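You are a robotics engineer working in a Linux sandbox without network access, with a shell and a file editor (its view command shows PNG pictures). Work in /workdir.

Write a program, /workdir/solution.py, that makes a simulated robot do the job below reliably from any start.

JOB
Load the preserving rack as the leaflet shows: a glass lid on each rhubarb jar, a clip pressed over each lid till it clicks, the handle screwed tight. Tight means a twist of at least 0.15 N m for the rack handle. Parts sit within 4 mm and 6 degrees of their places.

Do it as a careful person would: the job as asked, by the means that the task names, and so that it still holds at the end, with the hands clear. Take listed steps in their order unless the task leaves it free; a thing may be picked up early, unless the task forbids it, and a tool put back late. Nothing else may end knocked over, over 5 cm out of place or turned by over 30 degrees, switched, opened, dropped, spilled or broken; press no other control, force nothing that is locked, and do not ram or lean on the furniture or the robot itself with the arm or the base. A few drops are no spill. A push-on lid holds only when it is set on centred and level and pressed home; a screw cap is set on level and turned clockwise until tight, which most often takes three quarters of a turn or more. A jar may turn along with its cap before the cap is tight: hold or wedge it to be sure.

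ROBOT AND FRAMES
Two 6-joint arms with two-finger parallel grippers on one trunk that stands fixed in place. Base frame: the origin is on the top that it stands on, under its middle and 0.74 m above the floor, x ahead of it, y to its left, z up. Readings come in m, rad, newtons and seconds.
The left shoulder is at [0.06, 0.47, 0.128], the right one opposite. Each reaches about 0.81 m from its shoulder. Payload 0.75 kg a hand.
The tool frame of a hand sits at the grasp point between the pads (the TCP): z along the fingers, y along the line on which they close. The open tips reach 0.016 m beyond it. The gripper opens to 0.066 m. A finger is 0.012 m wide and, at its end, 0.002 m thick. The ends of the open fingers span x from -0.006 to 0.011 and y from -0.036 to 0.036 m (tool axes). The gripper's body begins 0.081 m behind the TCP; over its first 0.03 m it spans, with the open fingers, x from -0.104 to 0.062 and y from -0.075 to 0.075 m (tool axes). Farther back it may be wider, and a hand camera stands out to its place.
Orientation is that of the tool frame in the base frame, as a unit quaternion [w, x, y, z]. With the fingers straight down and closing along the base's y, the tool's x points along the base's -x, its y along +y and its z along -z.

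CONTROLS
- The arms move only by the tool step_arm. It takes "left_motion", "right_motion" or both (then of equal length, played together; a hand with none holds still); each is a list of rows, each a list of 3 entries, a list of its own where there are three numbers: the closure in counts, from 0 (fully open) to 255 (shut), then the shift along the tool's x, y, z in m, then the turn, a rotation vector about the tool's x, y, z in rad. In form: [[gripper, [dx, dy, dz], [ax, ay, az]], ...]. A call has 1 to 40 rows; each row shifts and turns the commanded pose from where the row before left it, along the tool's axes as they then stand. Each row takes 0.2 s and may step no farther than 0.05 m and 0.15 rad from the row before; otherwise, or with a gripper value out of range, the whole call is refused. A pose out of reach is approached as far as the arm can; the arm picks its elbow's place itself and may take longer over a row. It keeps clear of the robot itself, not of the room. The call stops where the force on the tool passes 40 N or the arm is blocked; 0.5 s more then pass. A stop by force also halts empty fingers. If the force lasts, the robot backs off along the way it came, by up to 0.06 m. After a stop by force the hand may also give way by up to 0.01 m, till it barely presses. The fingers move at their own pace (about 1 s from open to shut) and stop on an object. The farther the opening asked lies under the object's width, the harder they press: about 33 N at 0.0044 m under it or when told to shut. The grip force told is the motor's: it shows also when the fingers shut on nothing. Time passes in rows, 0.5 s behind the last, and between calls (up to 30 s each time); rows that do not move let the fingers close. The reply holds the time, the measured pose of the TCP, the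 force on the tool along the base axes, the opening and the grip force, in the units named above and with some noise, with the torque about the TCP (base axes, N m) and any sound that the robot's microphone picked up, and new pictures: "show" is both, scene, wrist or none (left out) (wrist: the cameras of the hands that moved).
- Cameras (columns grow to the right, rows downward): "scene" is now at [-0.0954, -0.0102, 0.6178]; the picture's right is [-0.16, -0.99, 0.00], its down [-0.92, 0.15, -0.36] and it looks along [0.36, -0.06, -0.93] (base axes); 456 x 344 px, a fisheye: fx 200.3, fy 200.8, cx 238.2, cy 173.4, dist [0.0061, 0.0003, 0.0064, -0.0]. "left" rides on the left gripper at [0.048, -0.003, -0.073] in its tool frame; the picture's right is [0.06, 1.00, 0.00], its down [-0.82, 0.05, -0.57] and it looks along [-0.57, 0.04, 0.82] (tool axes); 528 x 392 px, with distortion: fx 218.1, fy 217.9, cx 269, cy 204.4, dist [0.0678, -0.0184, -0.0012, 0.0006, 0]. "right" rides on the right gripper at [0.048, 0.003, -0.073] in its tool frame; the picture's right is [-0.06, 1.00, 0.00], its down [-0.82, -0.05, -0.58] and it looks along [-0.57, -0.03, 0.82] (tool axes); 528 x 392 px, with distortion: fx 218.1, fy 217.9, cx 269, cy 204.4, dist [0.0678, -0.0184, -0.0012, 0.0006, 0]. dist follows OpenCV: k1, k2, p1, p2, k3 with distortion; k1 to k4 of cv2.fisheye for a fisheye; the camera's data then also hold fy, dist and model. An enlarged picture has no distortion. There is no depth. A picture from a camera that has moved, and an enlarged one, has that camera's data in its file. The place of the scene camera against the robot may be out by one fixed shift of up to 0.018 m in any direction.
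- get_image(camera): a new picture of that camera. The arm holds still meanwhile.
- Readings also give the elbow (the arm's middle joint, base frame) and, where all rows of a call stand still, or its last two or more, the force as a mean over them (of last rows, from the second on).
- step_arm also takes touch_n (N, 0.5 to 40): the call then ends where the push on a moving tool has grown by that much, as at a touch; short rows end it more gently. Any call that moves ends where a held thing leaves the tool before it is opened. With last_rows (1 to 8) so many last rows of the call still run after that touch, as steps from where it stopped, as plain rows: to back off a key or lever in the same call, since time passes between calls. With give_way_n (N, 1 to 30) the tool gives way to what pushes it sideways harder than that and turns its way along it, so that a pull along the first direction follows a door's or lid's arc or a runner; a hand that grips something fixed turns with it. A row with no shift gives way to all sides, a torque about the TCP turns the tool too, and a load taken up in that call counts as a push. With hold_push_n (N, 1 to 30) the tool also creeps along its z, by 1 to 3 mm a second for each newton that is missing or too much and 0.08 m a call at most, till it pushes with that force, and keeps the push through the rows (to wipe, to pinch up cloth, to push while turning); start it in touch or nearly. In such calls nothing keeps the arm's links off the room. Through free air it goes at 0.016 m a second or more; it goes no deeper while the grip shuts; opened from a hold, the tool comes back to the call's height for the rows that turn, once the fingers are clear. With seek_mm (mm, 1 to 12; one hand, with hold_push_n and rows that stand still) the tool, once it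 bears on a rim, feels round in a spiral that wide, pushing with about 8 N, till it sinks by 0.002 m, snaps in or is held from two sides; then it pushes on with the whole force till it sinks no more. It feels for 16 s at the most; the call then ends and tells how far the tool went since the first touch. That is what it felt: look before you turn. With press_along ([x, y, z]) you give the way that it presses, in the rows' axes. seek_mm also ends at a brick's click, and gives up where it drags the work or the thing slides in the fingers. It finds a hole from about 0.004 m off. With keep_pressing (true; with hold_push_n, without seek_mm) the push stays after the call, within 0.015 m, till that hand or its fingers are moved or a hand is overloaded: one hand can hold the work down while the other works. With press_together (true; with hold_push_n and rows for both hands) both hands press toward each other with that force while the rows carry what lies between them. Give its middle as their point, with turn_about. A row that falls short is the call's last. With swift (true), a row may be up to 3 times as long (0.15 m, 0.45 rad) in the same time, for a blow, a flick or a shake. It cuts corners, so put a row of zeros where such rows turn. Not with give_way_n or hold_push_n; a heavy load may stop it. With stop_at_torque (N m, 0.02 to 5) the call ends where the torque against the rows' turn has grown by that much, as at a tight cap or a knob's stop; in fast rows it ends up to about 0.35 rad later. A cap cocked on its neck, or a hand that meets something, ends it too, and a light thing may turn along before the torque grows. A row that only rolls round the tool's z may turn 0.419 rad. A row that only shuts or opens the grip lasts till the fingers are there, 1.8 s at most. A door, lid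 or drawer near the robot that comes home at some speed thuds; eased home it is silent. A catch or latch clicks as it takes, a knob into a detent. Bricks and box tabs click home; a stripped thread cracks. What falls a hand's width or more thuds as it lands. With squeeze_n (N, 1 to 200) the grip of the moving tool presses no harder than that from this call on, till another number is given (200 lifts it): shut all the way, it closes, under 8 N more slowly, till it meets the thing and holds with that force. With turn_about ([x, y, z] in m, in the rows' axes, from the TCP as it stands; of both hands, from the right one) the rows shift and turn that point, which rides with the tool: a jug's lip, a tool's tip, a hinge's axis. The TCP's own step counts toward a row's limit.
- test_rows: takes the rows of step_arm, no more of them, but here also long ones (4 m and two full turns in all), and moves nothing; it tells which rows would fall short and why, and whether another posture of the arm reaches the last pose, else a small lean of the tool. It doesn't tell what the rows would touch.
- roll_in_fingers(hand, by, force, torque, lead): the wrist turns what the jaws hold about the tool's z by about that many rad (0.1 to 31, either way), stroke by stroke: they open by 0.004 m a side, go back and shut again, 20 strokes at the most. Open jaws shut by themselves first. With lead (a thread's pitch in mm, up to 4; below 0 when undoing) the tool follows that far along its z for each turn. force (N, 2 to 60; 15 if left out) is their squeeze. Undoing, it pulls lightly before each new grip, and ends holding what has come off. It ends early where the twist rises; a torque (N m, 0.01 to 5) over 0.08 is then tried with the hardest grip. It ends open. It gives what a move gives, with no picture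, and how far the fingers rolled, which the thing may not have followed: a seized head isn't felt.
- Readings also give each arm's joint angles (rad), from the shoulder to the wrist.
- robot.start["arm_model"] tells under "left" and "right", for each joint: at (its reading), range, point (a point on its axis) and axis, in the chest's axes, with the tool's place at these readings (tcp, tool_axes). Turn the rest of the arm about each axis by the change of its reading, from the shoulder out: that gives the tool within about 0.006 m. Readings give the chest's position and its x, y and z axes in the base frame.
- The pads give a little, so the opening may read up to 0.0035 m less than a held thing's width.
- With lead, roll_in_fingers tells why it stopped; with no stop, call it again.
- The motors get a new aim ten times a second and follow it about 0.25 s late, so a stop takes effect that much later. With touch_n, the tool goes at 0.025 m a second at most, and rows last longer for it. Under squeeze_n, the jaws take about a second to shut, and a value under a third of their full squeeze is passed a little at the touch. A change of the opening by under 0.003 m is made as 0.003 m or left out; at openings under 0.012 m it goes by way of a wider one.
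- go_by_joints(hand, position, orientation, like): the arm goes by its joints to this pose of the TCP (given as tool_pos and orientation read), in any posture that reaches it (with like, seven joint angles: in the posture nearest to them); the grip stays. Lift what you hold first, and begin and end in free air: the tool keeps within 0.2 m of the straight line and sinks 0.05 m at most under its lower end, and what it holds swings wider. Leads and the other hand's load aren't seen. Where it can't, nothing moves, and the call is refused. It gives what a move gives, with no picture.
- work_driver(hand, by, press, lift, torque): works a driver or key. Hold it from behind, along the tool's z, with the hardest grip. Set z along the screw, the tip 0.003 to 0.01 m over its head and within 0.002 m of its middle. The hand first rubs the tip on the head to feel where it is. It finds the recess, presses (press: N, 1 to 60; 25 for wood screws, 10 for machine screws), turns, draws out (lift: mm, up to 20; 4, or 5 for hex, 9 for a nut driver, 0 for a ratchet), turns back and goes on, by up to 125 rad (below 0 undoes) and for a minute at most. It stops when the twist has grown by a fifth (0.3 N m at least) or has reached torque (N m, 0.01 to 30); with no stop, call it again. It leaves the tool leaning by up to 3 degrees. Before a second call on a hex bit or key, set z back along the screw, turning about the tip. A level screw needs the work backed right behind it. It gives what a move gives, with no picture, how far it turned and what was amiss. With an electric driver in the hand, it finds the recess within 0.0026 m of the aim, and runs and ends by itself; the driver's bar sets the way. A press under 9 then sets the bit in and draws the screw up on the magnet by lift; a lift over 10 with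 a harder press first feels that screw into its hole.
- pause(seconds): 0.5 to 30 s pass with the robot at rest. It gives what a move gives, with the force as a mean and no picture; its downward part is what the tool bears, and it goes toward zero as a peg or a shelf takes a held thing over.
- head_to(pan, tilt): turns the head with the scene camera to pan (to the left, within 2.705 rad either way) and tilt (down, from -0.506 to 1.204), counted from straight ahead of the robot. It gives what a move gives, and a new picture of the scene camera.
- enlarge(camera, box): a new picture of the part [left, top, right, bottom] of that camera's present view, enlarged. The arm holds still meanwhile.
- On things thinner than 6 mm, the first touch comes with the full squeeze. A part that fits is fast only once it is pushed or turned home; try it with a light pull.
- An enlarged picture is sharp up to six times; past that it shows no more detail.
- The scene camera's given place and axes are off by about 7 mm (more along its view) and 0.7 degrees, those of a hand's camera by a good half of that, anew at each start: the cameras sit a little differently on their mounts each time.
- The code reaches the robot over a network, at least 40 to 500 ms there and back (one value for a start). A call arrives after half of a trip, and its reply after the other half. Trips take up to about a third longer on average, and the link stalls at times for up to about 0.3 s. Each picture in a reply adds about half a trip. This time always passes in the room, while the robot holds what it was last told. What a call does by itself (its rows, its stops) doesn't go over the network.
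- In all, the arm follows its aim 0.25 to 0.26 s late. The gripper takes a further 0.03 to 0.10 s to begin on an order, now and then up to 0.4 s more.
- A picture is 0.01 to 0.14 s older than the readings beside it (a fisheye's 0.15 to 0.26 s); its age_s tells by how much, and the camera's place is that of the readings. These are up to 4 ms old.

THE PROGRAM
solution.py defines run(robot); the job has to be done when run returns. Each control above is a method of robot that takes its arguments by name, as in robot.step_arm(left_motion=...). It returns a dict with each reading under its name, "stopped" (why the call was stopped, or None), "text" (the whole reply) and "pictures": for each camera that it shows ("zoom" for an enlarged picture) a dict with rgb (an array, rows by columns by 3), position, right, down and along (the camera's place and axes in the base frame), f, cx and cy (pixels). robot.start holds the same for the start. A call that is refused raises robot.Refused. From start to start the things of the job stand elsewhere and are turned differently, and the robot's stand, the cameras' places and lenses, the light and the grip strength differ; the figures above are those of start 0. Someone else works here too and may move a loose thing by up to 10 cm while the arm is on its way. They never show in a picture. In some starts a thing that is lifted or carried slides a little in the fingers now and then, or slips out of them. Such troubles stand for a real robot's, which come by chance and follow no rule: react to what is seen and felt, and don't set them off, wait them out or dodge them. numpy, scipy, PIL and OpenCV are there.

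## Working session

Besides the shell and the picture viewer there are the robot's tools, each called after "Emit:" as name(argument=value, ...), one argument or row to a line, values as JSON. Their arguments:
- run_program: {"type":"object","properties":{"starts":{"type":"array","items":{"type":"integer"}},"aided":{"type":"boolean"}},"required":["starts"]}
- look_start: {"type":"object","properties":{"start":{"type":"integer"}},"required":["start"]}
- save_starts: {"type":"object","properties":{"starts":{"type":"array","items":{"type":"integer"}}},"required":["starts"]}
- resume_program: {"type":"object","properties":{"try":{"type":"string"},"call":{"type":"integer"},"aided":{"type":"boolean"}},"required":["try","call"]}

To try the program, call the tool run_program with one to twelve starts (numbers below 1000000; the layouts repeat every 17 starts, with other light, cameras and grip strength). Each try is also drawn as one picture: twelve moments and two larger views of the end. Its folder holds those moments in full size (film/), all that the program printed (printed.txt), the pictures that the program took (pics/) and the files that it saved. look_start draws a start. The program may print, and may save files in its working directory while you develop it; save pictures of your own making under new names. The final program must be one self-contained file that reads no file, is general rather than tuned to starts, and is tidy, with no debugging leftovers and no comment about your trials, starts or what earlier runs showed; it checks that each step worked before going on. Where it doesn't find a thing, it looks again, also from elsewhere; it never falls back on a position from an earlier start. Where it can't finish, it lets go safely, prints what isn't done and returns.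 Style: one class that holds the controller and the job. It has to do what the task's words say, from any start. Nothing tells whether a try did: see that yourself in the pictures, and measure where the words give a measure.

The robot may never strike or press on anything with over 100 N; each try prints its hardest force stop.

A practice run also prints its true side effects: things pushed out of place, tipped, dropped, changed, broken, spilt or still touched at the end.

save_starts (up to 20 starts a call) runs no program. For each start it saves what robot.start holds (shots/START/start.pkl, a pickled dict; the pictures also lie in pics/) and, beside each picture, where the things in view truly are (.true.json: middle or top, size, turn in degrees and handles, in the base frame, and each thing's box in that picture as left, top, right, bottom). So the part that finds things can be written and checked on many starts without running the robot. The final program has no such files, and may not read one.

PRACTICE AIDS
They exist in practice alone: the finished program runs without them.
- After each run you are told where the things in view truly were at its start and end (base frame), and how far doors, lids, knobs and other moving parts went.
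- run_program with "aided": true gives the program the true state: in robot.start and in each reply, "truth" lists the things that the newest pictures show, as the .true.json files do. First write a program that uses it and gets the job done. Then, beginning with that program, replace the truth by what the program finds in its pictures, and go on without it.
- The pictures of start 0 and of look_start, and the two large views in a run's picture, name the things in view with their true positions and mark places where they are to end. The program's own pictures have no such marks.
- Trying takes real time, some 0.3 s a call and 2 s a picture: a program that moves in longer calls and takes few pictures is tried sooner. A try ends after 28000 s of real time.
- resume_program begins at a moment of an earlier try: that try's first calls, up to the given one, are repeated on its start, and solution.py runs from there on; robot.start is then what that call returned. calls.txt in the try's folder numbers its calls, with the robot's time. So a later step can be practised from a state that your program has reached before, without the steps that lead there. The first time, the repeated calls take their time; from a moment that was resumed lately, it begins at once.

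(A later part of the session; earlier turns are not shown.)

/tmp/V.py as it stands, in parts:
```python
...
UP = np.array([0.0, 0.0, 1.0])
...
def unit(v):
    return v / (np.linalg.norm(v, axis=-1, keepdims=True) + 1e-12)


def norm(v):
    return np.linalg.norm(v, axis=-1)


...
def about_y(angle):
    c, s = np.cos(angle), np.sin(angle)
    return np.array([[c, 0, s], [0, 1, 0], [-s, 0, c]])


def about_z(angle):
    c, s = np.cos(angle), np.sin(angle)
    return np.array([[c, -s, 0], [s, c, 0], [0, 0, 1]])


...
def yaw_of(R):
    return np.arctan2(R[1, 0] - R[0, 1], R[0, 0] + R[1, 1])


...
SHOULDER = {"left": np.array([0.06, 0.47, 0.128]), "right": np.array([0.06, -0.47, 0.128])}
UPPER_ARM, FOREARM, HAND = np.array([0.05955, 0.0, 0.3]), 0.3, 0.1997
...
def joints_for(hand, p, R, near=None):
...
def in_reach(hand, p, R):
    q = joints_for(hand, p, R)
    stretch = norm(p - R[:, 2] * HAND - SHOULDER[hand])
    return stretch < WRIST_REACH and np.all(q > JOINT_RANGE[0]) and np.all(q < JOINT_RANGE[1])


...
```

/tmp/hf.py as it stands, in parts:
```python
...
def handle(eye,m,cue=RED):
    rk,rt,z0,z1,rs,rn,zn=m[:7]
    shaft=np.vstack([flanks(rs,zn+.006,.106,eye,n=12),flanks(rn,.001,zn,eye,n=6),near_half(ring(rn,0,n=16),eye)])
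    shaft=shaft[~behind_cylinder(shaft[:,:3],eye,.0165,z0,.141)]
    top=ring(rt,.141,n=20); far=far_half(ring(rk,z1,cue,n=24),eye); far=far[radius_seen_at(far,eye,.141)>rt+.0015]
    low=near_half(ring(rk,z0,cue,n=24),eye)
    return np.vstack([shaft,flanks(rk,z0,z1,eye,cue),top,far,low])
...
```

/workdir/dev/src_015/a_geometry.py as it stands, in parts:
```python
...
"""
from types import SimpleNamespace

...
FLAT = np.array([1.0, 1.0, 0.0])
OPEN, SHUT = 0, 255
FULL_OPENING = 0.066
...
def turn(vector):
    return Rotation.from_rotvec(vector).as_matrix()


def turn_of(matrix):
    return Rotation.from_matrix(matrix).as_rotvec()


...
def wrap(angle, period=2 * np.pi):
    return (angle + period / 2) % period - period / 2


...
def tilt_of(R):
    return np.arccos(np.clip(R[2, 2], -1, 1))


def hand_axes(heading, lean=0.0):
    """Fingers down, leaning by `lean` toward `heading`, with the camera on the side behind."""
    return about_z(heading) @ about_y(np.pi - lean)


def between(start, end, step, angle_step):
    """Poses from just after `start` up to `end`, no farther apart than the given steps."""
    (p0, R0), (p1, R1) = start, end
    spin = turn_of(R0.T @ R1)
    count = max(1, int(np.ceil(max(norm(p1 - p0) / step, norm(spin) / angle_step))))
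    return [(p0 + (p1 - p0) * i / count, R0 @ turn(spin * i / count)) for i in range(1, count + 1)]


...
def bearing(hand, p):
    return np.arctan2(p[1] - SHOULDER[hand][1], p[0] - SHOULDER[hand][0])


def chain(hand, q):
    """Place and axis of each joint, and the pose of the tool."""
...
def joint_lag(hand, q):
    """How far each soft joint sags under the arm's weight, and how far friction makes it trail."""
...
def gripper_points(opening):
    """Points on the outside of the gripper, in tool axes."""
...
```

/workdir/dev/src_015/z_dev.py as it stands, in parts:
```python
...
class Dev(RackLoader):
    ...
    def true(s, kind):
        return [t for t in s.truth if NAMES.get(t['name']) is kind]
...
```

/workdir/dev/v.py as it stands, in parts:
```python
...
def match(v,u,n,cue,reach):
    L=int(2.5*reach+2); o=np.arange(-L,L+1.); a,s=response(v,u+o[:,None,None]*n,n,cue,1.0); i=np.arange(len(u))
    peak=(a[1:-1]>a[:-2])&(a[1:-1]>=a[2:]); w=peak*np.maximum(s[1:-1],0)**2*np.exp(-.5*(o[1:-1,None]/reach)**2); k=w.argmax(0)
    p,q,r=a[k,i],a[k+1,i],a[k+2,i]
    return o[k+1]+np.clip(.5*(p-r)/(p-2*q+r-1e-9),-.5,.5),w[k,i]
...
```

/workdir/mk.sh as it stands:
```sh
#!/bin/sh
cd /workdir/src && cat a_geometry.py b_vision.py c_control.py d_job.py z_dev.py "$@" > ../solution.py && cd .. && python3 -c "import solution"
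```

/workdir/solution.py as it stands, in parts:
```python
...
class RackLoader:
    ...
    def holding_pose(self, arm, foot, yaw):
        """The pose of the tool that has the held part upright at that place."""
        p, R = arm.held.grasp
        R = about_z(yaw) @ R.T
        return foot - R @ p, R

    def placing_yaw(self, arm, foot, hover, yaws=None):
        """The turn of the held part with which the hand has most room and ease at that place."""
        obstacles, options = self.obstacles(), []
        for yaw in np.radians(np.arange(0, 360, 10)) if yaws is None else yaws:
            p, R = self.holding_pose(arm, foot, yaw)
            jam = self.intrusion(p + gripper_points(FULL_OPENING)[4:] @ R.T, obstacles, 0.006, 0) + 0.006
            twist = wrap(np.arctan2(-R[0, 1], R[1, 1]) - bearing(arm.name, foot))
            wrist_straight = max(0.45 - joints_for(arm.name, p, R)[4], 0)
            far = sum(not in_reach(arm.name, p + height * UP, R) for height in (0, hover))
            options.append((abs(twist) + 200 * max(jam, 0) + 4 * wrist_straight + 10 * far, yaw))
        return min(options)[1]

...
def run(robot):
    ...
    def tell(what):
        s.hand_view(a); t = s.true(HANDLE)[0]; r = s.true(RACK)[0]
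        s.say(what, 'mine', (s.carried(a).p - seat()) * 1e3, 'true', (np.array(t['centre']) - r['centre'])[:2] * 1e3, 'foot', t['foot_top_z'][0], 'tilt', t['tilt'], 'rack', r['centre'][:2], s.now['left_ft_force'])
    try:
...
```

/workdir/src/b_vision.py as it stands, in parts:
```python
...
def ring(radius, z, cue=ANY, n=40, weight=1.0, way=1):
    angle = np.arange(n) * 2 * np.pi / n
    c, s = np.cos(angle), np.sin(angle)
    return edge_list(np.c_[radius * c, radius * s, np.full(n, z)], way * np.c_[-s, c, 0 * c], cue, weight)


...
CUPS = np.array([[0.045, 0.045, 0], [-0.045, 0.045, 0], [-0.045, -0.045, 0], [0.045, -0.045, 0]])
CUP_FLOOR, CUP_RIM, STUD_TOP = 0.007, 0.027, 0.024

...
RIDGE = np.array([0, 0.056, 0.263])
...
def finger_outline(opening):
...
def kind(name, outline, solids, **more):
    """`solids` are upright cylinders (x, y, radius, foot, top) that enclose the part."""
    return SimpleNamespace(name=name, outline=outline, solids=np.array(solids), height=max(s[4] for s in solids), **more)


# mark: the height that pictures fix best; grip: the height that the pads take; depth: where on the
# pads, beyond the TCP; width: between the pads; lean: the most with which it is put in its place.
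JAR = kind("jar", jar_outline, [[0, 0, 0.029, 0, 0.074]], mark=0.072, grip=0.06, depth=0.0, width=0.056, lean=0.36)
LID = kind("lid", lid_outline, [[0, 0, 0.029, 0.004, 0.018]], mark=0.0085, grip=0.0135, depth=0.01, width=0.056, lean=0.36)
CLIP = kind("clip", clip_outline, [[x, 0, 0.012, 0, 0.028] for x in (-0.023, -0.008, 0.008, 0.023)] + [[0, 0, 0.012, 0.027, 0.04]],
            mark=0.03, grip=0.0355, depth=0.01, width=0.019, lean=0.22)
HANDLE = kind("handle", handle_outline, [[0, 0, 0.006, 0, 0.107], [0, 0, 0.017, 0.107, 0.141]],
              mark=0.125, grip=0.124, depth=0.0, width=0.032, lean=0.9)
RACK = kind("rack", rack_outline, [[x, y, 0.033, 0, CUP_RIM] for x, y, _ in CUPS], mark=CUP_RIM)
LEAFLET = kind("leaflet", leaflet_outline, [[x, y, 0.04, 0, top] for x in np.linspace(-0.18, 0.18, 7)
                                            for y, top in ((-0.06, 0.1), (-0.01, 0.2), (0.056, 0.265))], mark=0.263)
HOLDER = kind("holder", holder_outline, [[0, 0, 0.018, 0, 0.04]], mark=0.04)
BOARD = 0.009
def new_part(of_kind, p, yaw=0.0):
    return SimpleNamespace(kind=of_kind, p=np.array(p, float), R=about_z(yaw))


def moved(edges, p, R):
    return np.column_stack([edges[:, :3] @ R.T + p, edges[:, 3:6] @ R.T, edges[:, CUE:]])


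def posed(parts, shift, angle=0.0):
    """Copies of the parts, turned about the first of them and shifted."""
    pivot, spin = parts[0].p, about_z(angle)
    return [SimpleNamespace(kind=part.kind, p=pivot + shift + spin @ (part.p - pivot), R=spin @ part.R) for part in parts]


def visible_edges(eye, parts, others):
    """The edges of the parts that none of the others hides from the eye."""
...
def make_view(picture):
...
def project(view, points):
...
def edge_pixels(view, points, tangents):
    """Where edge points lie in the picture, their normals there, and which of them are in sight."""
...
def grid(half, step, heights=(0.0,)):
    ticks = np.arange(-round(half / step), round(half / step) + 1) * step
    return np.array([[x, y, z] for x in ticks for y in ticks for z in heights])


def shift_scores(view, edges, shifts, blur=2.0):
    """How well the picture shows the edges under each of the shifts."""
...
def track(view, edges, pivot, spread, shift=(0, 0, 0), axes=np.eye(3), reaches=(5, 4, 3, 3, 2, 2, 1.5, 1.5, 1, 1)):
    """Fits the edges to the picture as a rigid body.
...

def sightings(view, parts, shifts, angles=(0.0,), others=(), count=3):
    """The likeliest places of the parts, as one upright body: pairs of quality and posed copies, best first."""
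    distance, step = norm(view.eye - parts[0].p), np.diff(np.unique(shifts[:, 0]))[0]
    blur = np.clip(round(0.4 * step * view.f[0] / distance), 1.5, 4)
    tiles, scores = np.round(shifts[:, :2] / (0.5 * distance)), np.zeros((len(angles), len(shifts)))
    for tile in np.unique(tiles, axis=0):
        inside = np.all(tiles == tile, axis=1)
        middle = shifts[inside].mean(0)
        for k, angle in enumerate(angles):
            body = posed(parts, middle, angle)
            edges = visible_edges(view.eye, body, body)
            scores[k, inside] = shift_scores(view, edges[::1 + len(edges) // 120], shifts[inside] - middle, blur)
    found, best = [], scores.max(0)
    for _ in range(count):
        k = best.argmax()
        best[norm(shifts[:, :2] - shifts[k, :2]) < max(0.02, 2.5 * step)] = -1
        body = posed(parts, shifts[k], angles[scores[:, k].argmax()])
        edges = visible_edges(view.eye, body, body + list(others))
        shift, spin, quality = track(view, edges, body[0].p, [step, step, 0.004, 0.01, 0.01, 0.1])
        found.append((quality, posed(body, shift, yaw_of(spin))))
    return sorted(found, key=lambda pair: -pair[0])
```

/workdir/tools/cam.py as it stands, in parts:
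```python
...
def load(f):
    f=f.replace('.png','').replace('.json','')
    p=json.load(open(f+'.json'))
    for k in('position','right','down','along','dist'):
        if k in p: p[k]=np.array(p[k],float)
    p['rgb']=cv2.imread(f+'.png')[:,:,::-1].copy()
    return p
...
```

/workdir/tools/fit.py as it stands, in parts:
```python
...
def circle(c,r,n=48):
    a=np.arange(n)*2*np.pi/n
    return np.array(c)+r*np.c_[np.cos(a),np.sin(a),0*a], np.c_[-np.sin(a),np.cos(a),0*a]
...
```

```bash
cd /workdir; grep -n "STOPPED" runs/015_start28/notes.txt runs/015_start3/notes.txt runs/020_start24/notes.txt| cut -c1-300; grep -n -B3 -A12 "left the tool" runs/015_start28/notes.txt | cut -c1-200 | head -40; cat > /tmp/lane.py <<'E'
import sys,json; sys.path[:0]=['/tmp']
from V import *
LANE=[(0.15,0.265,25),(0.05,0.235,8),(-0.05,0.205,5),(-0.14,0.18,12),(-0.21,0.14,30)]
down=unit(np.array([0,-.149,-.258])); X=np.eye(3)[0]
for n in [0,3,4,5,9,10,12,15,16,17,19,20,21,22,24,25,27,28,29,30,31,32,'lane']:
    if n=='lane': P=[(np.array([x,y,0]),about_z(np.radians(a))) for x,y,a in LANE]
    else:
        T=json.load(open(f'/workdir/shots/{n}/pics/000_scene.true.json'))['things']; L=[t for t in T if 'leaflet' in t['name']][0]
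        if n>16 and n not in (19,24,25,28,30,31): continue
        P=[(np.r_[L['centre'][:2],0],about_z(np.radians(L['yaw'])))]
    for p,R in P:
        o=[]
        for lean in (-.1,0,.1,.2,.3):
            A=R@np.column_stack([X,np.cross(down,X),down])@about_y(lean); g=p+R@(RIDGE+.012*down)
            ps=[g,g+.04*UP,g-A[:,2]*.06]
            o.append('%.0f%s'%(1e3*min(norm((q-A[:,2]*HAND-SHOULDER['left'])[:2]) for q in ps),''.join('' if in_reach('left',q,A) else '!' for q in ps)))
        print(n,p[:2],round(np.degrees(yaw_of(R))),*o)
E
cat src/a_geometry.py src/b_vision.py > /tmp/V.py; python3 /tmp/lane.py
```

```text
runs/015_start28/notes.txt:180:153 STOPPED stopped in row 10 (left hand): the held thing left the tool; the commanded pose is now the measured one
runs/015_start3/notes.txt:586:492 STOPPED stopped in row 7 (left hand): the force on the tool passed its limit at 43 N (the readings are from after the stop); the commanded pose is now the measured one
runs/020_start24/notes.txt:26:31 STOPPED stopped in row 4 (left hand): the force on the tool passed its limit at 40 N (the readings are from after the stop); the commanded pose is now the measured one
177-150 grip lid 0.0548 [-0.3 -0.7 -0. ] 0.0
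178-151   glide [ 0.  0. 16.] err [ 0.   0.1 -1.4] trim [-0.8 -5.3 -2.4 -0.1 -2.6 -0.5] F [ 1.2 -0.3 -6.8]
179-152 held lid shift [-0.4  0.2  0.1] turn [ 0. -0.  0.] q 0.64 skew [-3.  -0.5 -0. ]
180:153 STOPPED stopped in row 10 (left hand): the held thing left the tool; the commanded pose is now the measured one
181:153 TEXT stopped in row 10 (left hand): the held thing left the tool; the commanded pose is now the measured one
182-153   glide [ -66.8 -226.9   74.1] err [ 38.3 126.4 -15.6] trim [ -1.6   1.2 -11.    0.5   5.2  -1.1] F [-3.3  2.6 -0.8]
183-154 held lid shift [ 0.5  0.1 -0.4] turn [-0.   0.1 -0. ] q 0.02 skew [-3.  -0.5 -0. ]
184-154 locate rack shift [ -7.   -5.4 -10.4] turn [ 0.2 -0.9 -0.3] q 0.23 skew [-3.  -0.5 -0. ]
185-155   glide [  -2.7 -141.2    0.4] err [ 3.2  0.7 12.1] trim [-0.6 16.1  4.3 -6.3  0.5  1.9] F [ 10.4 -14.6   0.4]
186-156   glide [ -3.8  -0.9 -12.1] err [ 0.4 -0.5  0.4] trim [ 0.5 14.7  8.  -6.2 -2.1  3.7] F [  9.9 -14.1   0.3]
187-157 held lid shift [ 1.   0.6 -1. ] turn [-0.1  0.1 -0. ] q 0.09 skew [-3.4 -0.2 -0. ]
188-157 locate rack shift [-1.1  1.   0.6] turn [-0.2 -0.9 -0.3] q 0.09 skew [-3.4 -0.2 -0. ]
189-158   glide [  0.2   0.7 -11.4] err [-0.2 -0.3  3.1] trim [ 2.  21.7  6.6 -8.3 -2.4  1. ] F [-6.2  7.7  0.2]
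190-159   glide [ 0.1  0.3 -3.1] err [ 0.3 -0.  -1.4] trim [ 0.2 19.8  5.2 -3.8  1.3 -1.5] F [ 0.8 -0.7  4.5]
191-159 TRUE glass lid [0.488, 0.166, 0.01] [-0.001, 0.022] yaw 30.0 tilt 4 mine [351.3  63.7  68.2]
192-159 TRUE rhubarb jar [0.357, 0.07, 0.038] [0.0, 0.075] yaw 92.0 tilt 0 mine [351.3  64.  -10.4]
193-160   glide [ 0.   0.  -8.6] err [-0.5  0.3 -1.3] trim [-0.2 18.5  3.  -4.6  2.2 -1.6] F [-1.5  0.3  3.1]
0 [0.14  0.256] 48 83 108 133 155 174
3 [0.257 0.342] 37 114 90 68 52 47
4 [0.183 0.263] 43 61 75 95 118 142
5 [0.274 0.355] 47 104 83 66 59 63
9 [0.223 0.294] 54 60 72 92 114 138
10 [0.264 0.341] 44 100 79 63 57 64
12 [0.191 0.243] 42 82 94 111 132 155
15 [0.153 0.251] 47 80 104 128 153 172
16 [0.156 0.267] 45 59 82 107 132 150
19 [0.225 0.237] 59 121 141 163 186 209
24 [0.184 0.303] 35 43 29 35 55 79
25 [0.214 0.274] 62 89 112 136 161 180
28 [0.196 0.294] 40 46 43 55 75 98
30 [0.135 0.248] 40 71 93 118 143 162
31 [0.28  0.356] 42 125 102 81 65 59
lane [0.15  0.265] 25 49 44 54 73 96
lane [0.05  0.235] 8 55 67 86 109 132
lane [-0.05   0.205] 5 131 152 176 200 221
lane [-0.14  0.18] 12 238 263 289 310 329
lane [-0.21  0.14] 30 374 399 419 439! 458!!
```

```bash
cd /workdir; cat > /tmp/lane.py <<'E'
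import sys,json; sys.path[:0]=['/tmp']
from V import *
np.set_printoptions(precision=2,suppress=True)
down=unit(np.array([0,-.149,-.258])); X=np.eye(3)[0]
for x,y,a in [(-.21,.14,30),(-.2,.15,26),(-.19,.155,24),(-.18,.16,22),(-.2,.17,20)]:
    p,R=np.array([x,y,0]),about_z(np.radians(a))
    for lean in (.2,):
        A=R@np.column_stack([X,np.cross(down,X),down])@about_y(lean); g=p+R@(RIDGE+.012*down)
        for q in [g,g+.04*UP,g-A[:,2]*.06]: print(x,y,a,joints_for('left',q,A),'%.3f'%norm(q-A[:,2]*HAND-SHOULDER['left']))
        print('   corners',[(p+R@[i*.21,j*.096,0])[:2] for i in(-1,1) for j in (-1,1)],(p+R@(RIDGE+[.21,0,0])))
E
python3 /tmp/lane.py
```

```text
-0.21 0.14 30 [-2.61  0.28  1.22  0.53  1.83  0.04] 0.528
-0.21 0.14 30 [-2.61  0.3   1.05  0.56  1.96  0.12] 0.551
-0.21 0.14 30 [-2.68  0.37  0.91  0.57  2.05  0.11] 0.568
   corners [array([-0.34, -0.05]), array([-0.44,  0.12]), array([0.02, 0.16]), array([-0.08,  0.33])] [-0.06  0.29  0.26]
-0.2 0.15 26 [-2.63  0.19  1.35  0.54  1.77  0.07] 0.508
-0.2 0.15 26 [-2.63  0.2   1.19  0.56  1.89  0.15] 0.532
-0.2 0.15 26 [-2.7   0.26  1.08  0.56  1.98  0.12] 0.548
   corners [array([-0.35, -0.03]), array([-0.43,  0.14]), array([0.03, 0.16]), array([-0.05,  0.33])] [-0.04  0.29  0.26]
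-0.19 0.155 24 [-2.63  0.13  1.43  0.54  1.73  0.09] 0.495
-0.19 0.155 24 [-2.63  0.14  1.28  0.56  1.85  0.17] 0.520
-0.19 0.155 24 [-2.7   0.19  1.18  0.56  1.94  0.13] 0.534
   corners [array([-0.34, -0.02]), array([-0.42,  0.16]), array([0.04, 0.15]), array([-0.04,  0.33])] [-0.02  0.29  0.26]
-0.18 0.16 22 [-2.63  0.07  1.5   0.54  1.7   0.11] 0.482
-0.18 0.16 22 [-2.63  0.08  1.35  0.56  1.82  0.19] 0.507
-0.18 0.16 22 [-2.71  0.12  1.27  0.56  1.9   0.14] 0.521
   corners [array([-0.34, -0.01]), array([-0.41,  0.17]), array([0.05, 0.15]), array([-0.02,  0.33])] [-0.01  0.29  0.26]
-0.2 0.17 20 [-2.68  0.1   1.47  0.54  1.72  0.1 ] 0.488
-0.2 0.17 20 [-2.68  0.11  1.32  0.56  1.83  0.18] 0.513
-0.2 0.17 20 [-2.75  0.15  1.23  0.56  1.92  0.14] 0.527
   corners [array([-0.36,  0.01]), array([-0.43,  0.19]), array([0.03, 0.15]), array([-0.04,  0.33])] [-0.02  0.29  0.26]
```

```bash
cd /workdir; cp -r src dev/src_021; python3 - <<'E'
import re
p='src/b_vision.py'; s=open(p).read()
old=s[s.index('# mark: the height that pictures fix best'):s.index('RACK = kind(')]
new='''# mark: the height that pictures fix best; grip: the height that the pads take; depth: where on the
# pads, beyond the TCP; width: between the pads; lean: the most with which it is put in its place;
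# seat: the height of its foot on the rack; entry: how far it slides down onto that seat.
JAR = kind("jar", jar_outline, [[0, 0, 0.029, 0, 0.074]],
           mark=0.072, grip=0.06, depth=0.0, width=0.056, lean=0.36, seat=0.007, entry=0.02)
LID = kind("lid", lid_outline, [[0, 0, 0.029, 0.004, 0.018]],
           mark=0.0085, grip=0.0135, depth=0.01, width=0.056, lean=0.36, seat=0.076, entry=0.006)
CLIP = kind("clip", clip_outline, [[x, 0, 0.012, 0, 0.028] for x in (-0.023, -0.008, 0.008, 0.023)] + [[0, 0, 0.012, 0.027, 0.04]],
            mark=0.03, grip=0.0355, depth=0.01, width=0.019, lean=0.22, seat=0.068, entry=0.026)
HANDLE = kind("handle", handle_outline, [[0, 0, 0.006, 0, 0.107], [0, 0, 0.017, 0.107, 0.141]],
              mark=0.125, grip=0.124, depth=0.0, width=0.031, lean=np.inf, seat=0.02, entry=0.004)
'''
s=s.replace(old,new)
s=s.replace("for y, top in ((-0.06, 0.1), (-0.01, 0.2), (0.056, 0.265))], mark=0.263)","for y, top in ((-0.06, 0.1), (-0.01, 0.2), (0.056, 0.265))], width=0.003)")
s=s.replace("HOLDER = kind(\"holder\", holder_outline, [[0, 0, 0.018, 0, 0.04]], mark=0.04)","HOLDER = kind(\"holder\", holder_outline, [[0, 0, 0.018, 0, 0.04]])")
s=s.replace("for x, y, _ in CUPS], mark=CUP_RIM)","for x, y, _ in CUPS])")
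s=s.replace("CUP_FLOOR, CUP_RIM, STUD_TOP = 0.007, 0.027, 0.024","CUP_FLOOR, CUP_RIM = 0.007, 0.027")
s=s.replace("\n\n\n\ndef sightings","\n\n\ndef sightings")
s=s.replace('''def moved(edges, p, R):''','''def without(parts, unwanted):
    return [part for part in parts if not any(part is other for other in unwanted)]


def moved(edges, p, R):''')
s+='''


def best_of(pairs):
    return max(pairs, key=lambda pair: pair[0])
'''
s=s.replace("-pair[0])\n\n\n\ndef best_of","-pair[0])\n\n\ndef best_of")
open(p,'w').write(s)
E
cat > src/c_control.py <<'E'


# ---------------------------------------------------------------- the job

TRIES = 4
SURE = 0.3
TIGHT = 0.3
TILES = [np.array([x, y, 0.0]) for x in (0.1, 0.4, 0.7) for y in (-0.25, 0.05, 0.35)]

# The leaflet stands in the left arm's way.  It waits behind the arm, and gets there by this lane
# (x, y, yaw in degrees) between the arm's foot and the camera's mast.
LANE = [(np.array([x, y, 0.0]), about_z(np.radians(yaw))) for x, y, yaw in
        ((0.15, 0.265, 25), (0.05, 0.235, 8), (-0.05, 0.205, 5), (-0.14, 0.18, 12), (-0.21, 0.14, 30))]
RIDGE_AXES = turn([np.radians(150), 0, 0]) @ about_y(0.2)
RIDGE_GRASP = RIDGE + 0.012 * RIDGE_AXES[:, 2]


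class RackLoader:
    """The controller of the two arms and the job itself.  A step that goes wrong raises RuntimeError."""

    def __init__(self, robot):
        self.robot, self.now, self.clicked = robot, robot.start, False
        self.left, self.right = self.new_arm("left"), self.new_arm("right")
        self.scene_shift = np.zeros(3)
        self.leaflet = self.leaflet_home = self.rack = None
        self.cups = [SimpleNamespace(point=cup, parts=[], tried=False) for cup in CUPS]
        self.stud = SimpleNamespace(point=np.zeros(3), parts=[], tried=False)
        self.loose, self.vacated = [], []

    @staticmethod
    def new_arm(name):
        # aim: the commanded pose; way: how each joint last turned; trim and usual_trim: what the lag
        # model misses; skew: the turn from the read to the true axes; lens: the camera's shift.
        return SimpleNamespace(name=name, aim=None, aim_known=False, jaws=OPEN, held=None,
                               way=np.zeros(6), trim=np.zeros(6), usual_trim=np.zeros(6),
                               skew=np.eye(3), skew_doubt=0.06, lens=np.zeros(3))

    def assembly(self):
        """The rack and what is in place on it."""
        return [self.rack] + [part for slot in (*self.cups, self.stud) for part in slot.parts] if self.rack else []

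    def parts(self):
        for arm in self.left, self.right:
            if arm.held:
                self.carried(arm)
        return self.assembly() + self.loose + ([self.leaflet] if self.leaflet else [])

    # ------------------------------------------------------------ readings

    def call(self, control, **arguments):
        reply = getattr(self.robot, control)(**arguments)
        if "left_tool_pos" in reply:
            self.now = reply
        self.clicked |= any(sound in line for line in reply["text"].splitlines() if line.startswith("heard")
                            for sound in ("snap", "click"))
        return reply

    def read_pose(self, arm):
        w, x, y, z = self.now[arm.name + "_orientation"]
        return np.array(self.now[arm.name + "_tool_pos"]), Rotation.from_quat([x, y, z, w]).as_matrix()

    def read_joints(self, arm):
        rough = np.delete(self.now[arm.name + "_joint angles"], 2) * ([-1, 1, 1, -1, 1, -1] if arm is self.left else 1)
        return joints_for(arm.name, *self.read_pose(arm), rough)

    def opening(self, arm):
        return self.now[arm.name + "_opening"]

    def twist(self, arm):
        """The torque against a clockwise turn of the tool."""
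        return -self.read_pose(arm)[1][:, 2] @ self.now[arm.name + "_wrist_torque"]

    @staticmethod
    def skew_at(arm, p):
        waist = about_z(bearing(arm.name, p))
        return waist @ arm.skew @ waist.T

    def pose(self, arm):
        p, R = self.read_pose(arm)
        return p, self.skew_at(arm, p) @ R

    # ------------------------------------------------------------ motion

    def fix_aim(self, arm):
        """Makes the commanded pose known by commanding one; the hand must be in free air."""
        if not arm.aim_known:
            p, R = self.read_pose(arm)
            self.call("go_by_joints", hand=arm.name, position=(p + 0.012 * UP).tolist(),
                      orientation=list(self.now[arm.name + "_orientation"]))
            arm.aim, arm.aim_known, arm.trim = (p + 0.012 * UP, R), True, arm.usual_trim

    def lose_aim(self, arm):
        q = self.read_joints(arm)
        arm.aim, arm.aim_known = chain(arm.name, q + joint_lag(arm.name, q)[0])[2], False

    def play(self, arm, rows, **options):
        """Runs the rows, and tells whether they ran to their end."""
        for first in range(0, len(rows), 40):
            reply = self.call("step_arm", **{arm.name + "_motion": rows[first:first + 40]}, **options)
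            stop = reply["stopped"] or ""
            arm.aim_known &= not stop and "out of reach" not in reply["text"]
            if stop:
                arm.aim, arm.way = self.read_pose(arm), np.zeros(6)
            if arm.held and ("left the tool" in stop or self.opening(arm) < arm.held.kind.width / 2):
                lost, arm.held = self.carried(arm), None
                raise RuntimeError(f"the {lost.kind.name} slipped out of the fingers")
            if stop and "stop_at_torque" in options:
                return False
            if stop:
                raise RuntimeError(stop)
        return True

    @staticmethod
    def still(arm, count=1):
        return [[arm.jaws, [0, 0, 0], [0, 0, 0]]] * count

    @staticmethod
    def rows_to(arm, pose):
        rows = []
        for p, R in between(arm.aim, pose, 0.049, 0.148):
            last_p, last_R = arm.aim
            rows.append([arm.jaws, (last_R.T @ (p - last_p)).tolist(), turn_of(last_R.T @ R).tolist()])
            arm.aim = p, R
        return rows

    def glide(self, arm, poses, pace=0.035, learn=True):
        """Moves through the poses in straight lines, leading each joint by its sag and friction."""
        q, start, rows, shoulder_way = self.read_joints(arm), self.pose(arm), [], arm.way[1]
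        origin = start[0]
        for end in poses:
            for p, R in between(start, end, pace, min(0.12, 4 * pace + 0.02)):
                ahead = joints_for(arm.name, p, self.skew_at(arm, p).T @ R, q)
                arm.way, q = np.clip(arm.way + (ahead - q) / 0.002, -1, 1), ahead
                if arm.aim_known and (norm(p - origin) > 0.05 or arm.way[1] * shoulder_way < -0.5):
                    arm.trim = arm.usual_trim
                sag, play = joint_lag(arm.name, q)
                rows += self.rows_to(arm, chain(arm.name, q + sag + arm.way * play + arm.trim)[2])
            start = end
        self.play(arm, rows + self.still(arm))
        if learn:
            arm.trim = np.clip(arm.trim + q - self.read_joints(arm), -0.05, 0.05)
            if arm.aim_known:
                arm.usual_trim = 0.93 * arm.usual_trim + 0.07 * arm.trim

    def shift(self, arm, step, pace=0.01, learn=True):
        p, R = self.pose(arm)
        self.glide(arm, [(p + step, R)], pace, learn)

    def steer(self, arm, point, goal, leeway=0.0009, headroom=0.002):
        """Brings a point that rides with the tool to the goal.

        The last millimetres sideways are left to the wrist, whose joints have the least friction.
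        """
        for _ in range(6):
            p, R = self.pose(arm)
            miss, lever = goal - p - R @ point, R @ (point + [0, 0, HAND])
            if abs(miss[2]) > headroom or norm(miss[:2]) > 0.004:
                self.shift(arm, miss, 0.008)
            elif norm(miss[:2]) > leeway and -lever[2] > 0.7 * norm(lever):
                step = miss * FLAT - UP * (miss[:2] @ lever[:2]) / lever[2]
                turned = turn(np.cross(lever, step) / (lever @ lever)) @ R
                self.glide(arm, [(p + (turned - R)[:, 2] * HAND, turned)])
            else:
                return

    def roll(self, arm, angle, step=0.4, **options):
        count = int(np.ceil(abs(angle) / step + 1e-9))
        arm.aim = arm.aim[0], arm.aim[1] @ about_z(angle)
        return self.play(arm, [[arm.jaws, [0, 0, 0], [0, 0, angle / count]]] * count + self.still(arm), **options)

    def grip(self, arm, opening):
        arm.jaws = int(round(SHUT * (1 - opening / FULL_OPENING)))
        self.play(arm, self.still(arm))

    # ------------------------------------------------------------ room to move

    def carried(self, arm):
        """The held part, with its pose brought up to date."""
        part = arm.held
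        p, R = self.pose(arm)
        part.p, part.R = p + R @ part.grasp[0], R @ part.grasp[1]
        return part

    def obstacles(self, but=None):
        """Rows of x, y, radius and top for everything that stands about."""
        return np.reshape([[*(part.p + part.R @ [x, y, 0])[:2], radius, part.p[2] + top]
                           for part in without(self.parts(), [self.left.held, self.right.held, but])
                           for x, y, radius, _, top in part.kind.solids], (-1, 4))

    @staticmethod
    def intrusion(points, obstacles, margin, ground=0.0):
        """How far the points would have to rise to clear the obstacles within the margin."""
        near = norm(points[:, None, :2] - obstacles[:, :2]) < obstacles[:, 2] + margin
        return ((near * obstacles[:, 3]).max(1, initial=ground) - points[:, 2]).max()

    def bulk(self, arm):
        """Points on the gripper and on the foot of what it holds, in tool axes."""
        points = [gripper_points(self.opening(arm))]
        if arm.held:
            p, R = arm.held.grasp
            points += [(ring(radius, foot, n=8)[:, :3] + [x, y, 0]) @ R.T + p for x, y, radius, foot, _ in arm.held.kind.solids]
        return np.vstack(points)

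    def raised_path(self, arm, stops):
        """Poses from here through the stops, raised over what is in the way; a held part stays low."""
        poses, bulk, obstacles = [self.pose(arm)], self.bulk(arm), self.obstacles()
        for stop in stops:
            poses += between(poses[-1], stop, 0.015, 0.07)
        places = np.array([p for p, _ in poses])
        along = np.r_[0, np.cumsum(norm(np.diff(places[:, :2], axis=0)))]
        gap = 0.014 if arm.held else 0.03
        least = places[:, 2] + gap + [self.intrusion(p + bulk @ R.T, obstacles, 0.012, BOARD) for p, R in poses]
        apart = np.abs(along[:, None] - along)
        places[:, 2] = np.max([(least - np.maximum(apart - 0.015, 0)).max(1),
                               places[0, 2] - 0.5 * along, places[-1, 2] - 0.5 * apart[-1]], axis=0)
        return [(p, R) for p, (_, R) in zip(places, poses)]

    def travel(self, arm, p, R):
        """Goes to the pose, round or over what is in the way."""
        self.fix_aim(arm)
        start_p, start_R = self.pose(arm)
        half_turned, across = start_R @ turn(turn_of(start_R.T @ R) / 2), unit(np.cross(UP, p - start_p))

        def cost(poses):
            places = np.array([place for place, _ in poses])
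            length = norm(np.diff(places[:, :2], axis=0)).sum()
            return length * (1 + 20 * places[:, 2].mean()) + sum(not in_reach(arm.name, *pose) for pose in poses)

        poses = min((self.raised_path(arm, [((start_p + p) / 2 + aside * across, half_turned), (p, R)])
                     for aside in (0, -0.04, 0.04, -0.08, 0.08, -0.13, 0.13)), key=cost)
        if arm.held:
            self.glide(arm, poses + [(p, R)], 0.022)
        else:
            self.glide(arm, poses[::2] + [poses[-1], (p, R)], 0.04)

    def rest(self, arm):
        self.travel(arm, SHOULDER[arm.name] * FLAT + [0.3, 0, 0.24], hand_axes(0))

    # ------------------------------------------------------------ seeing with the hands

    def hand_view(self, arm, close_up=None, wide=None):
        """A picture of the hand's camera, from where the camera truly is, with the fingers blanked.

        With a wide view at hand, it can be enlarged round the point `close_up`.
        """
        if wide:
            corner = np.clip(project(wide, close_up) - [60, 45], 0, np.array(wide.hidden.shape[::-1]) - [120, 90])
            picture = self.call("enlarge", camera=arm.name, box=np.r_[corner, corner + [120, 90]].astype(int).tolist())
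        else:
            picture = self.call("get_image", camera=arm.name)
        view = make_view(picture["pictures"]["zoom" if wide else arm.name])
        p, R = self.pose(arm)
        skew = self.skew_at(arm, p)
        view.eye, view.axes = p + skew @ (view.eye - p) + R @ arm.lens, view.axes @ skew.T
        w = self.opening(arm) / 2
        corners = np.array([[0.01, w - 0.002, 0.019], [-0.006, w - 0.002, 0.019], [-0.03, w + 0.002, -0.05],
                            [0.02, w + 0.004, -0.06], [0.03, w + 0.05, -0.055], [0.022, w + 0.026, -0.02]])
        for side in (-1, 1):
            rim = np.linspace(corners, np.roll(corners, -1, 0), 6).reshape(-1, 3) * [1, side, 1]
            cv2.fillConvexPoly(view.hidden, cv2.convexHull(project(view, rim @ R.T + p).astype(np.int32)), 1)
        return view

    def find_lens(self, arm):
        """Tells from the open fingertips how the camera sits on its mount."""
        view = self.hand_view(arm)
        view.hidden[:] = 0
        p, R = self.pose(arm)
        edges = moved(finger_outline(self.opening(arm)), p, R)
        shifts = grid(0.008, 0.001, np.arange(-0.014, 0.015, 0.002)) @ view.axes
        shift = shifts[shift_scores(view, edges, shifts).argmax()]
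        shift, _, quality = track(view, edges, p, [0.005] * 3 + [1e-5] * 3, shift, reaches=(3, 2, 2, 1, 1))
        if quality > SURE:
            arm.lens = arm.lens - R.T @ shift
        self.note("lens", round(quality, 2), arm.lens * 1e3)

    def fit(self, view, parts, mark, search, lean):
        """Fits the parts, as one body, to the view: a shift, a turn about the mark, and the quality."""
        edges, shift = visible_edges(view.eye, parts, self.parts()), np.zeros(3)
        if len(edges) < 10:
            return shift, np.eye(3), 0.0
        if search:
            shifts = grid(search, 0.002, (-0.008, 0, 0.008))
            shift = shifts[shift_scores(view, edges, shifts).argmax()]
        spread = [0.01 if search else 0.003] * 3 + [lean, lean, 0.1 if search else 0.02]
        shift, spin, quality = track(view, edges, mark, spread, shift)
        self.note("locate", view, moved(moved(edges, -mark, np.eye(3)), mark + shift, spin), parts, shift, spin, quality)
        return shift, spin, quality

    def locate(self, arm, view, parts, mark, search, least=0.25):
        """Brings the poses of standing parts up to date; how they seem to lean corrects the arm's skew.

        `mark` is the point of them that is to come out truest.
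        """
        shift, spin, quality = self.fit(view, parts, mark, search, arm.skew_doubt)
        if quality < least:
            raise RuntimeError(f"the {parts[0].kind.name} is not where it was")
        p, yaw = self.pose(arm)[0], about_z(yaw_of(spin))
        level = turn(-turn_of(spin @ yaw.T) * (1.0 if arm.skew_doubt > 0.03 else 0.6))
        waist = about_z(bearing(arm.name, p))
        arm.skew, arm.skew_doubt = waist.T @ level @ waist @ arm.skew, max(0.02, arm.skew_doubt / 2)
        view.eye, view.axes = p + level @ (view.eye - p), view.axes @ level.T
        for part in parts:
            part.p, part.R = p + level @ (mark + shift - p) + yaw @ (part.p - mark), yaw @ part.R

    def locate_rack(self, view, point, search):
        """Locates the rack with its load, truest at a point of it; if it fits poorly, looks all round."""
        body = self.assembly()
        quality = self.fit(view, body, self.on_rack(point), search, self.left.skew_doubt)[2]
        if quality < 0.38:
            elsewhere = sightings(view, body, grid(0.12, 0.004), np.radians(np.arange(-30, 31, 6)),
                                  [self.left.held] if self.left.held else [])[0]
            self.note("wide", round(elsewhere[0], 2), (elsewhere[1][0].p - self.rack.p) * 1e3)
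            if elsewhere[0] > quality + 0.04:
                search = 0.004
                for part, seen in zip(body, elsewhere[1]):
                    part.p, part.R = seen.p, seen.R
        self.locate(self.left, view, body, self.on_rack(point), search)

    def locate_group(self, view, part):
        """Shifts the loose parts round this one to where the view shows them as a whole."""
        edges = visible_edges(view.eye, [other for other in self.loose if norm(other.p - part.p) < 0.13], self.parts())
        shifts = grid(0.045, 0.003, (-0.008, 0.008))
        shift = shifts[shift_scores(view, edges[::2], shifts, 3.0).argmax()] * FLAT
        self.note("group", shift * 1e3)
        for other in [other for other in self.loose if norm(other.p - part.p) < 0.25]:
            other.p = other.p + shift

    def locate_held(self, arm, view):
        """Measures how the held part lies between the pads."""
        part, (p, R) = self.carried(arm), self.pose(arm)
        edges, pads = visible_edges(view.eye, [part], []), p + R[:, 2] * part.kind.depth
        spread = [0.004, 0.001, 0.004, 0.02, 0.06, 0.02]
        shift, spin, quality = track(view, edges, pads, spread, axes=R, reaches=(3, 3, 2, 2, 1.5, 1, 1))
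        shifts = grid(0.014, 0.001)[:, [0, 2, 1]] @ R.T
        slid = track(view, edges, pads, spread, shifts[shift_scores(view, edges, shifts).argmax()], R)
        if slid[2] > quality + 0.06:
            shift, spin, quality = slid
        self.note("held", view, moved(moved(edges, -pads, np.eye(3)), pads + shift, spin), [part], R.T @ shift, R.T @ spin @ R, quality)
        if quality >= 0.2:
            part.grasp = R.T @ (pads + shift + spin @ (part.p - pads) - p), R.T @ spin @ part.R

    # ------------------------------------------------------------ seeing the whole table

    def scene_view(self, control, **arguments):
        view = make_view(*self.call(control, camera="scene", **arguments)["pictures"].values())
        view.eye = view.eye + self.scene_shift
        return view

    def face(self, pan, tilt):
        self.call("head_to", pan=pan, tilt=tilt)
        return self.scene_view("get_image")

    def lookouts(self):
        """Batches of views, each with the middle of the ground it covers: from the head, then from the hands."""
        overview, batch = self.face(0.3, 1.05), []
        for middle in TILES:
            corners = project(overview, middle + grid(0.19, 0.19, (0, 0.12)))
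            box = np.clip([corners.min(0), corners.max(0)], 0, overview.hidden.shape[::-1])
            batch.append((self.scene_view("enlarge", box=box.round().astype(int).ravel().tolist()), middle))
        yield batch
        for arm, x, y in (self.left, 0.55, 0.3), (self.left, 0.42, 0.05), (self.right, 0.2, -0.2):
            middle = np.array([x, y, 0.0])
            R = hand_axes(bearing(arm.name, middle), 0.5)
            self.travel(arm, middle + 0.2 * UP - 0.03 * R[:, 2] * FLAT, R)
            view = self.hand_view(arm)
            self.rest(arm)
            yield [(view, middle)]

    def survey(self):
        """Finds the rack and the parts that are not on it yet."""
        body = self.assembly() or [new_part(RACK, TILES[0], np.pi / 4)]
        wanted = {of_kind.name: count - sum(part.kind is of_kind for part in body)
                  for of_kind, count in ((JAR, 4), (LID, 4), (CLIP, 4), (HANDLE, 1))}
        racks, found = [], []
        for batch in self.lookouts():
            for view, middle in batch:
                racks += sightings(view, posed(body, middle - body[0].p), grid(0.16, 0.008), np.radians(np.arange(-40, 41, 10)), count=2)
            quality, seen = best_of(racks)
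            if quality < 0.26:
                continue
            self.rack = body[0]
            for part, copy in zip(body, seen):
                part.p, part.R = copy.p, copy.R
            for view, middle in batch:
                for kinds in [JAR], [LID], [CLIP], [HANDLE, HOLDER]:
                    if wanted[kinds[0].name]:
                        found += sightings(view, [new_part(of_kind, middle + BOARD * UP) for of_kind in kinds], grid(0.16, 0.005),
                                           np.arange(4) * np.pi / 4 if kinds[0] is CLIP else [0], body, count=7)
            self.loose, missing = [], dict(wanted)
            for quality, parts in sorted(found, key=lambda pair: -pair[0]):
                if quality > SURE and missing[parts[0].kind.name] and all(norm(parts[0].p - other.p) > 0.04 for other in self.parts()):
                    self.loose += parts
                    missing[parts[0].kind.name] -= 1
                    self.note("found", quality, parts[0])
            self.note("survey", round(best_of(racks)[0], 2), self.rack.p * 1e3, missing)
            if not any(missing.values()):
                return
        if best_of(racks)[0] < 0.26:
            raise RuntimeError("the rack is not in sight")

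E
cat > src/d_job.py <<'E'
    # ------------------------------------------------------------ picking up and putting down

    @staticmethod
    def grasp_point(part, R):
        return part.p + UP * part.kind.grip - R[:, 2] * part.kind.depth

    def grasp_axes(self, arm, part):
        """The least leaning way to take the part that is in reach and clear of its neighbours, and its cost."""
        toward, obstacles = bearing(arm.name, part.p), self.obstacles(but=part)
        if part.kind is CLIP:
            headings = yaw_of(part.R) + np.array([-np.pi / 2, np.pi / 2])
        else:
            headings = toward + np.radians(np.arange(-90, 91, 15))
        lift = 0.06 if part.kind is HANDLE else 0.025
        options = [(np.inf, hand_axes(toward))]
        for heading in headings:
            for lean in np.radians(np.arange(0, 73, 2.5)):
                R = hand_axes(heading, lean)
                p = self.grasp_point(part, R)
                if in_reach(arm.name, p, R) and in_reach(arm.name, p + lift * UP, R):
                    jam = self.intrusion(p + gripper_points(FULL_OPENING) @ R.T, obstacles, 0.006) + 0.004
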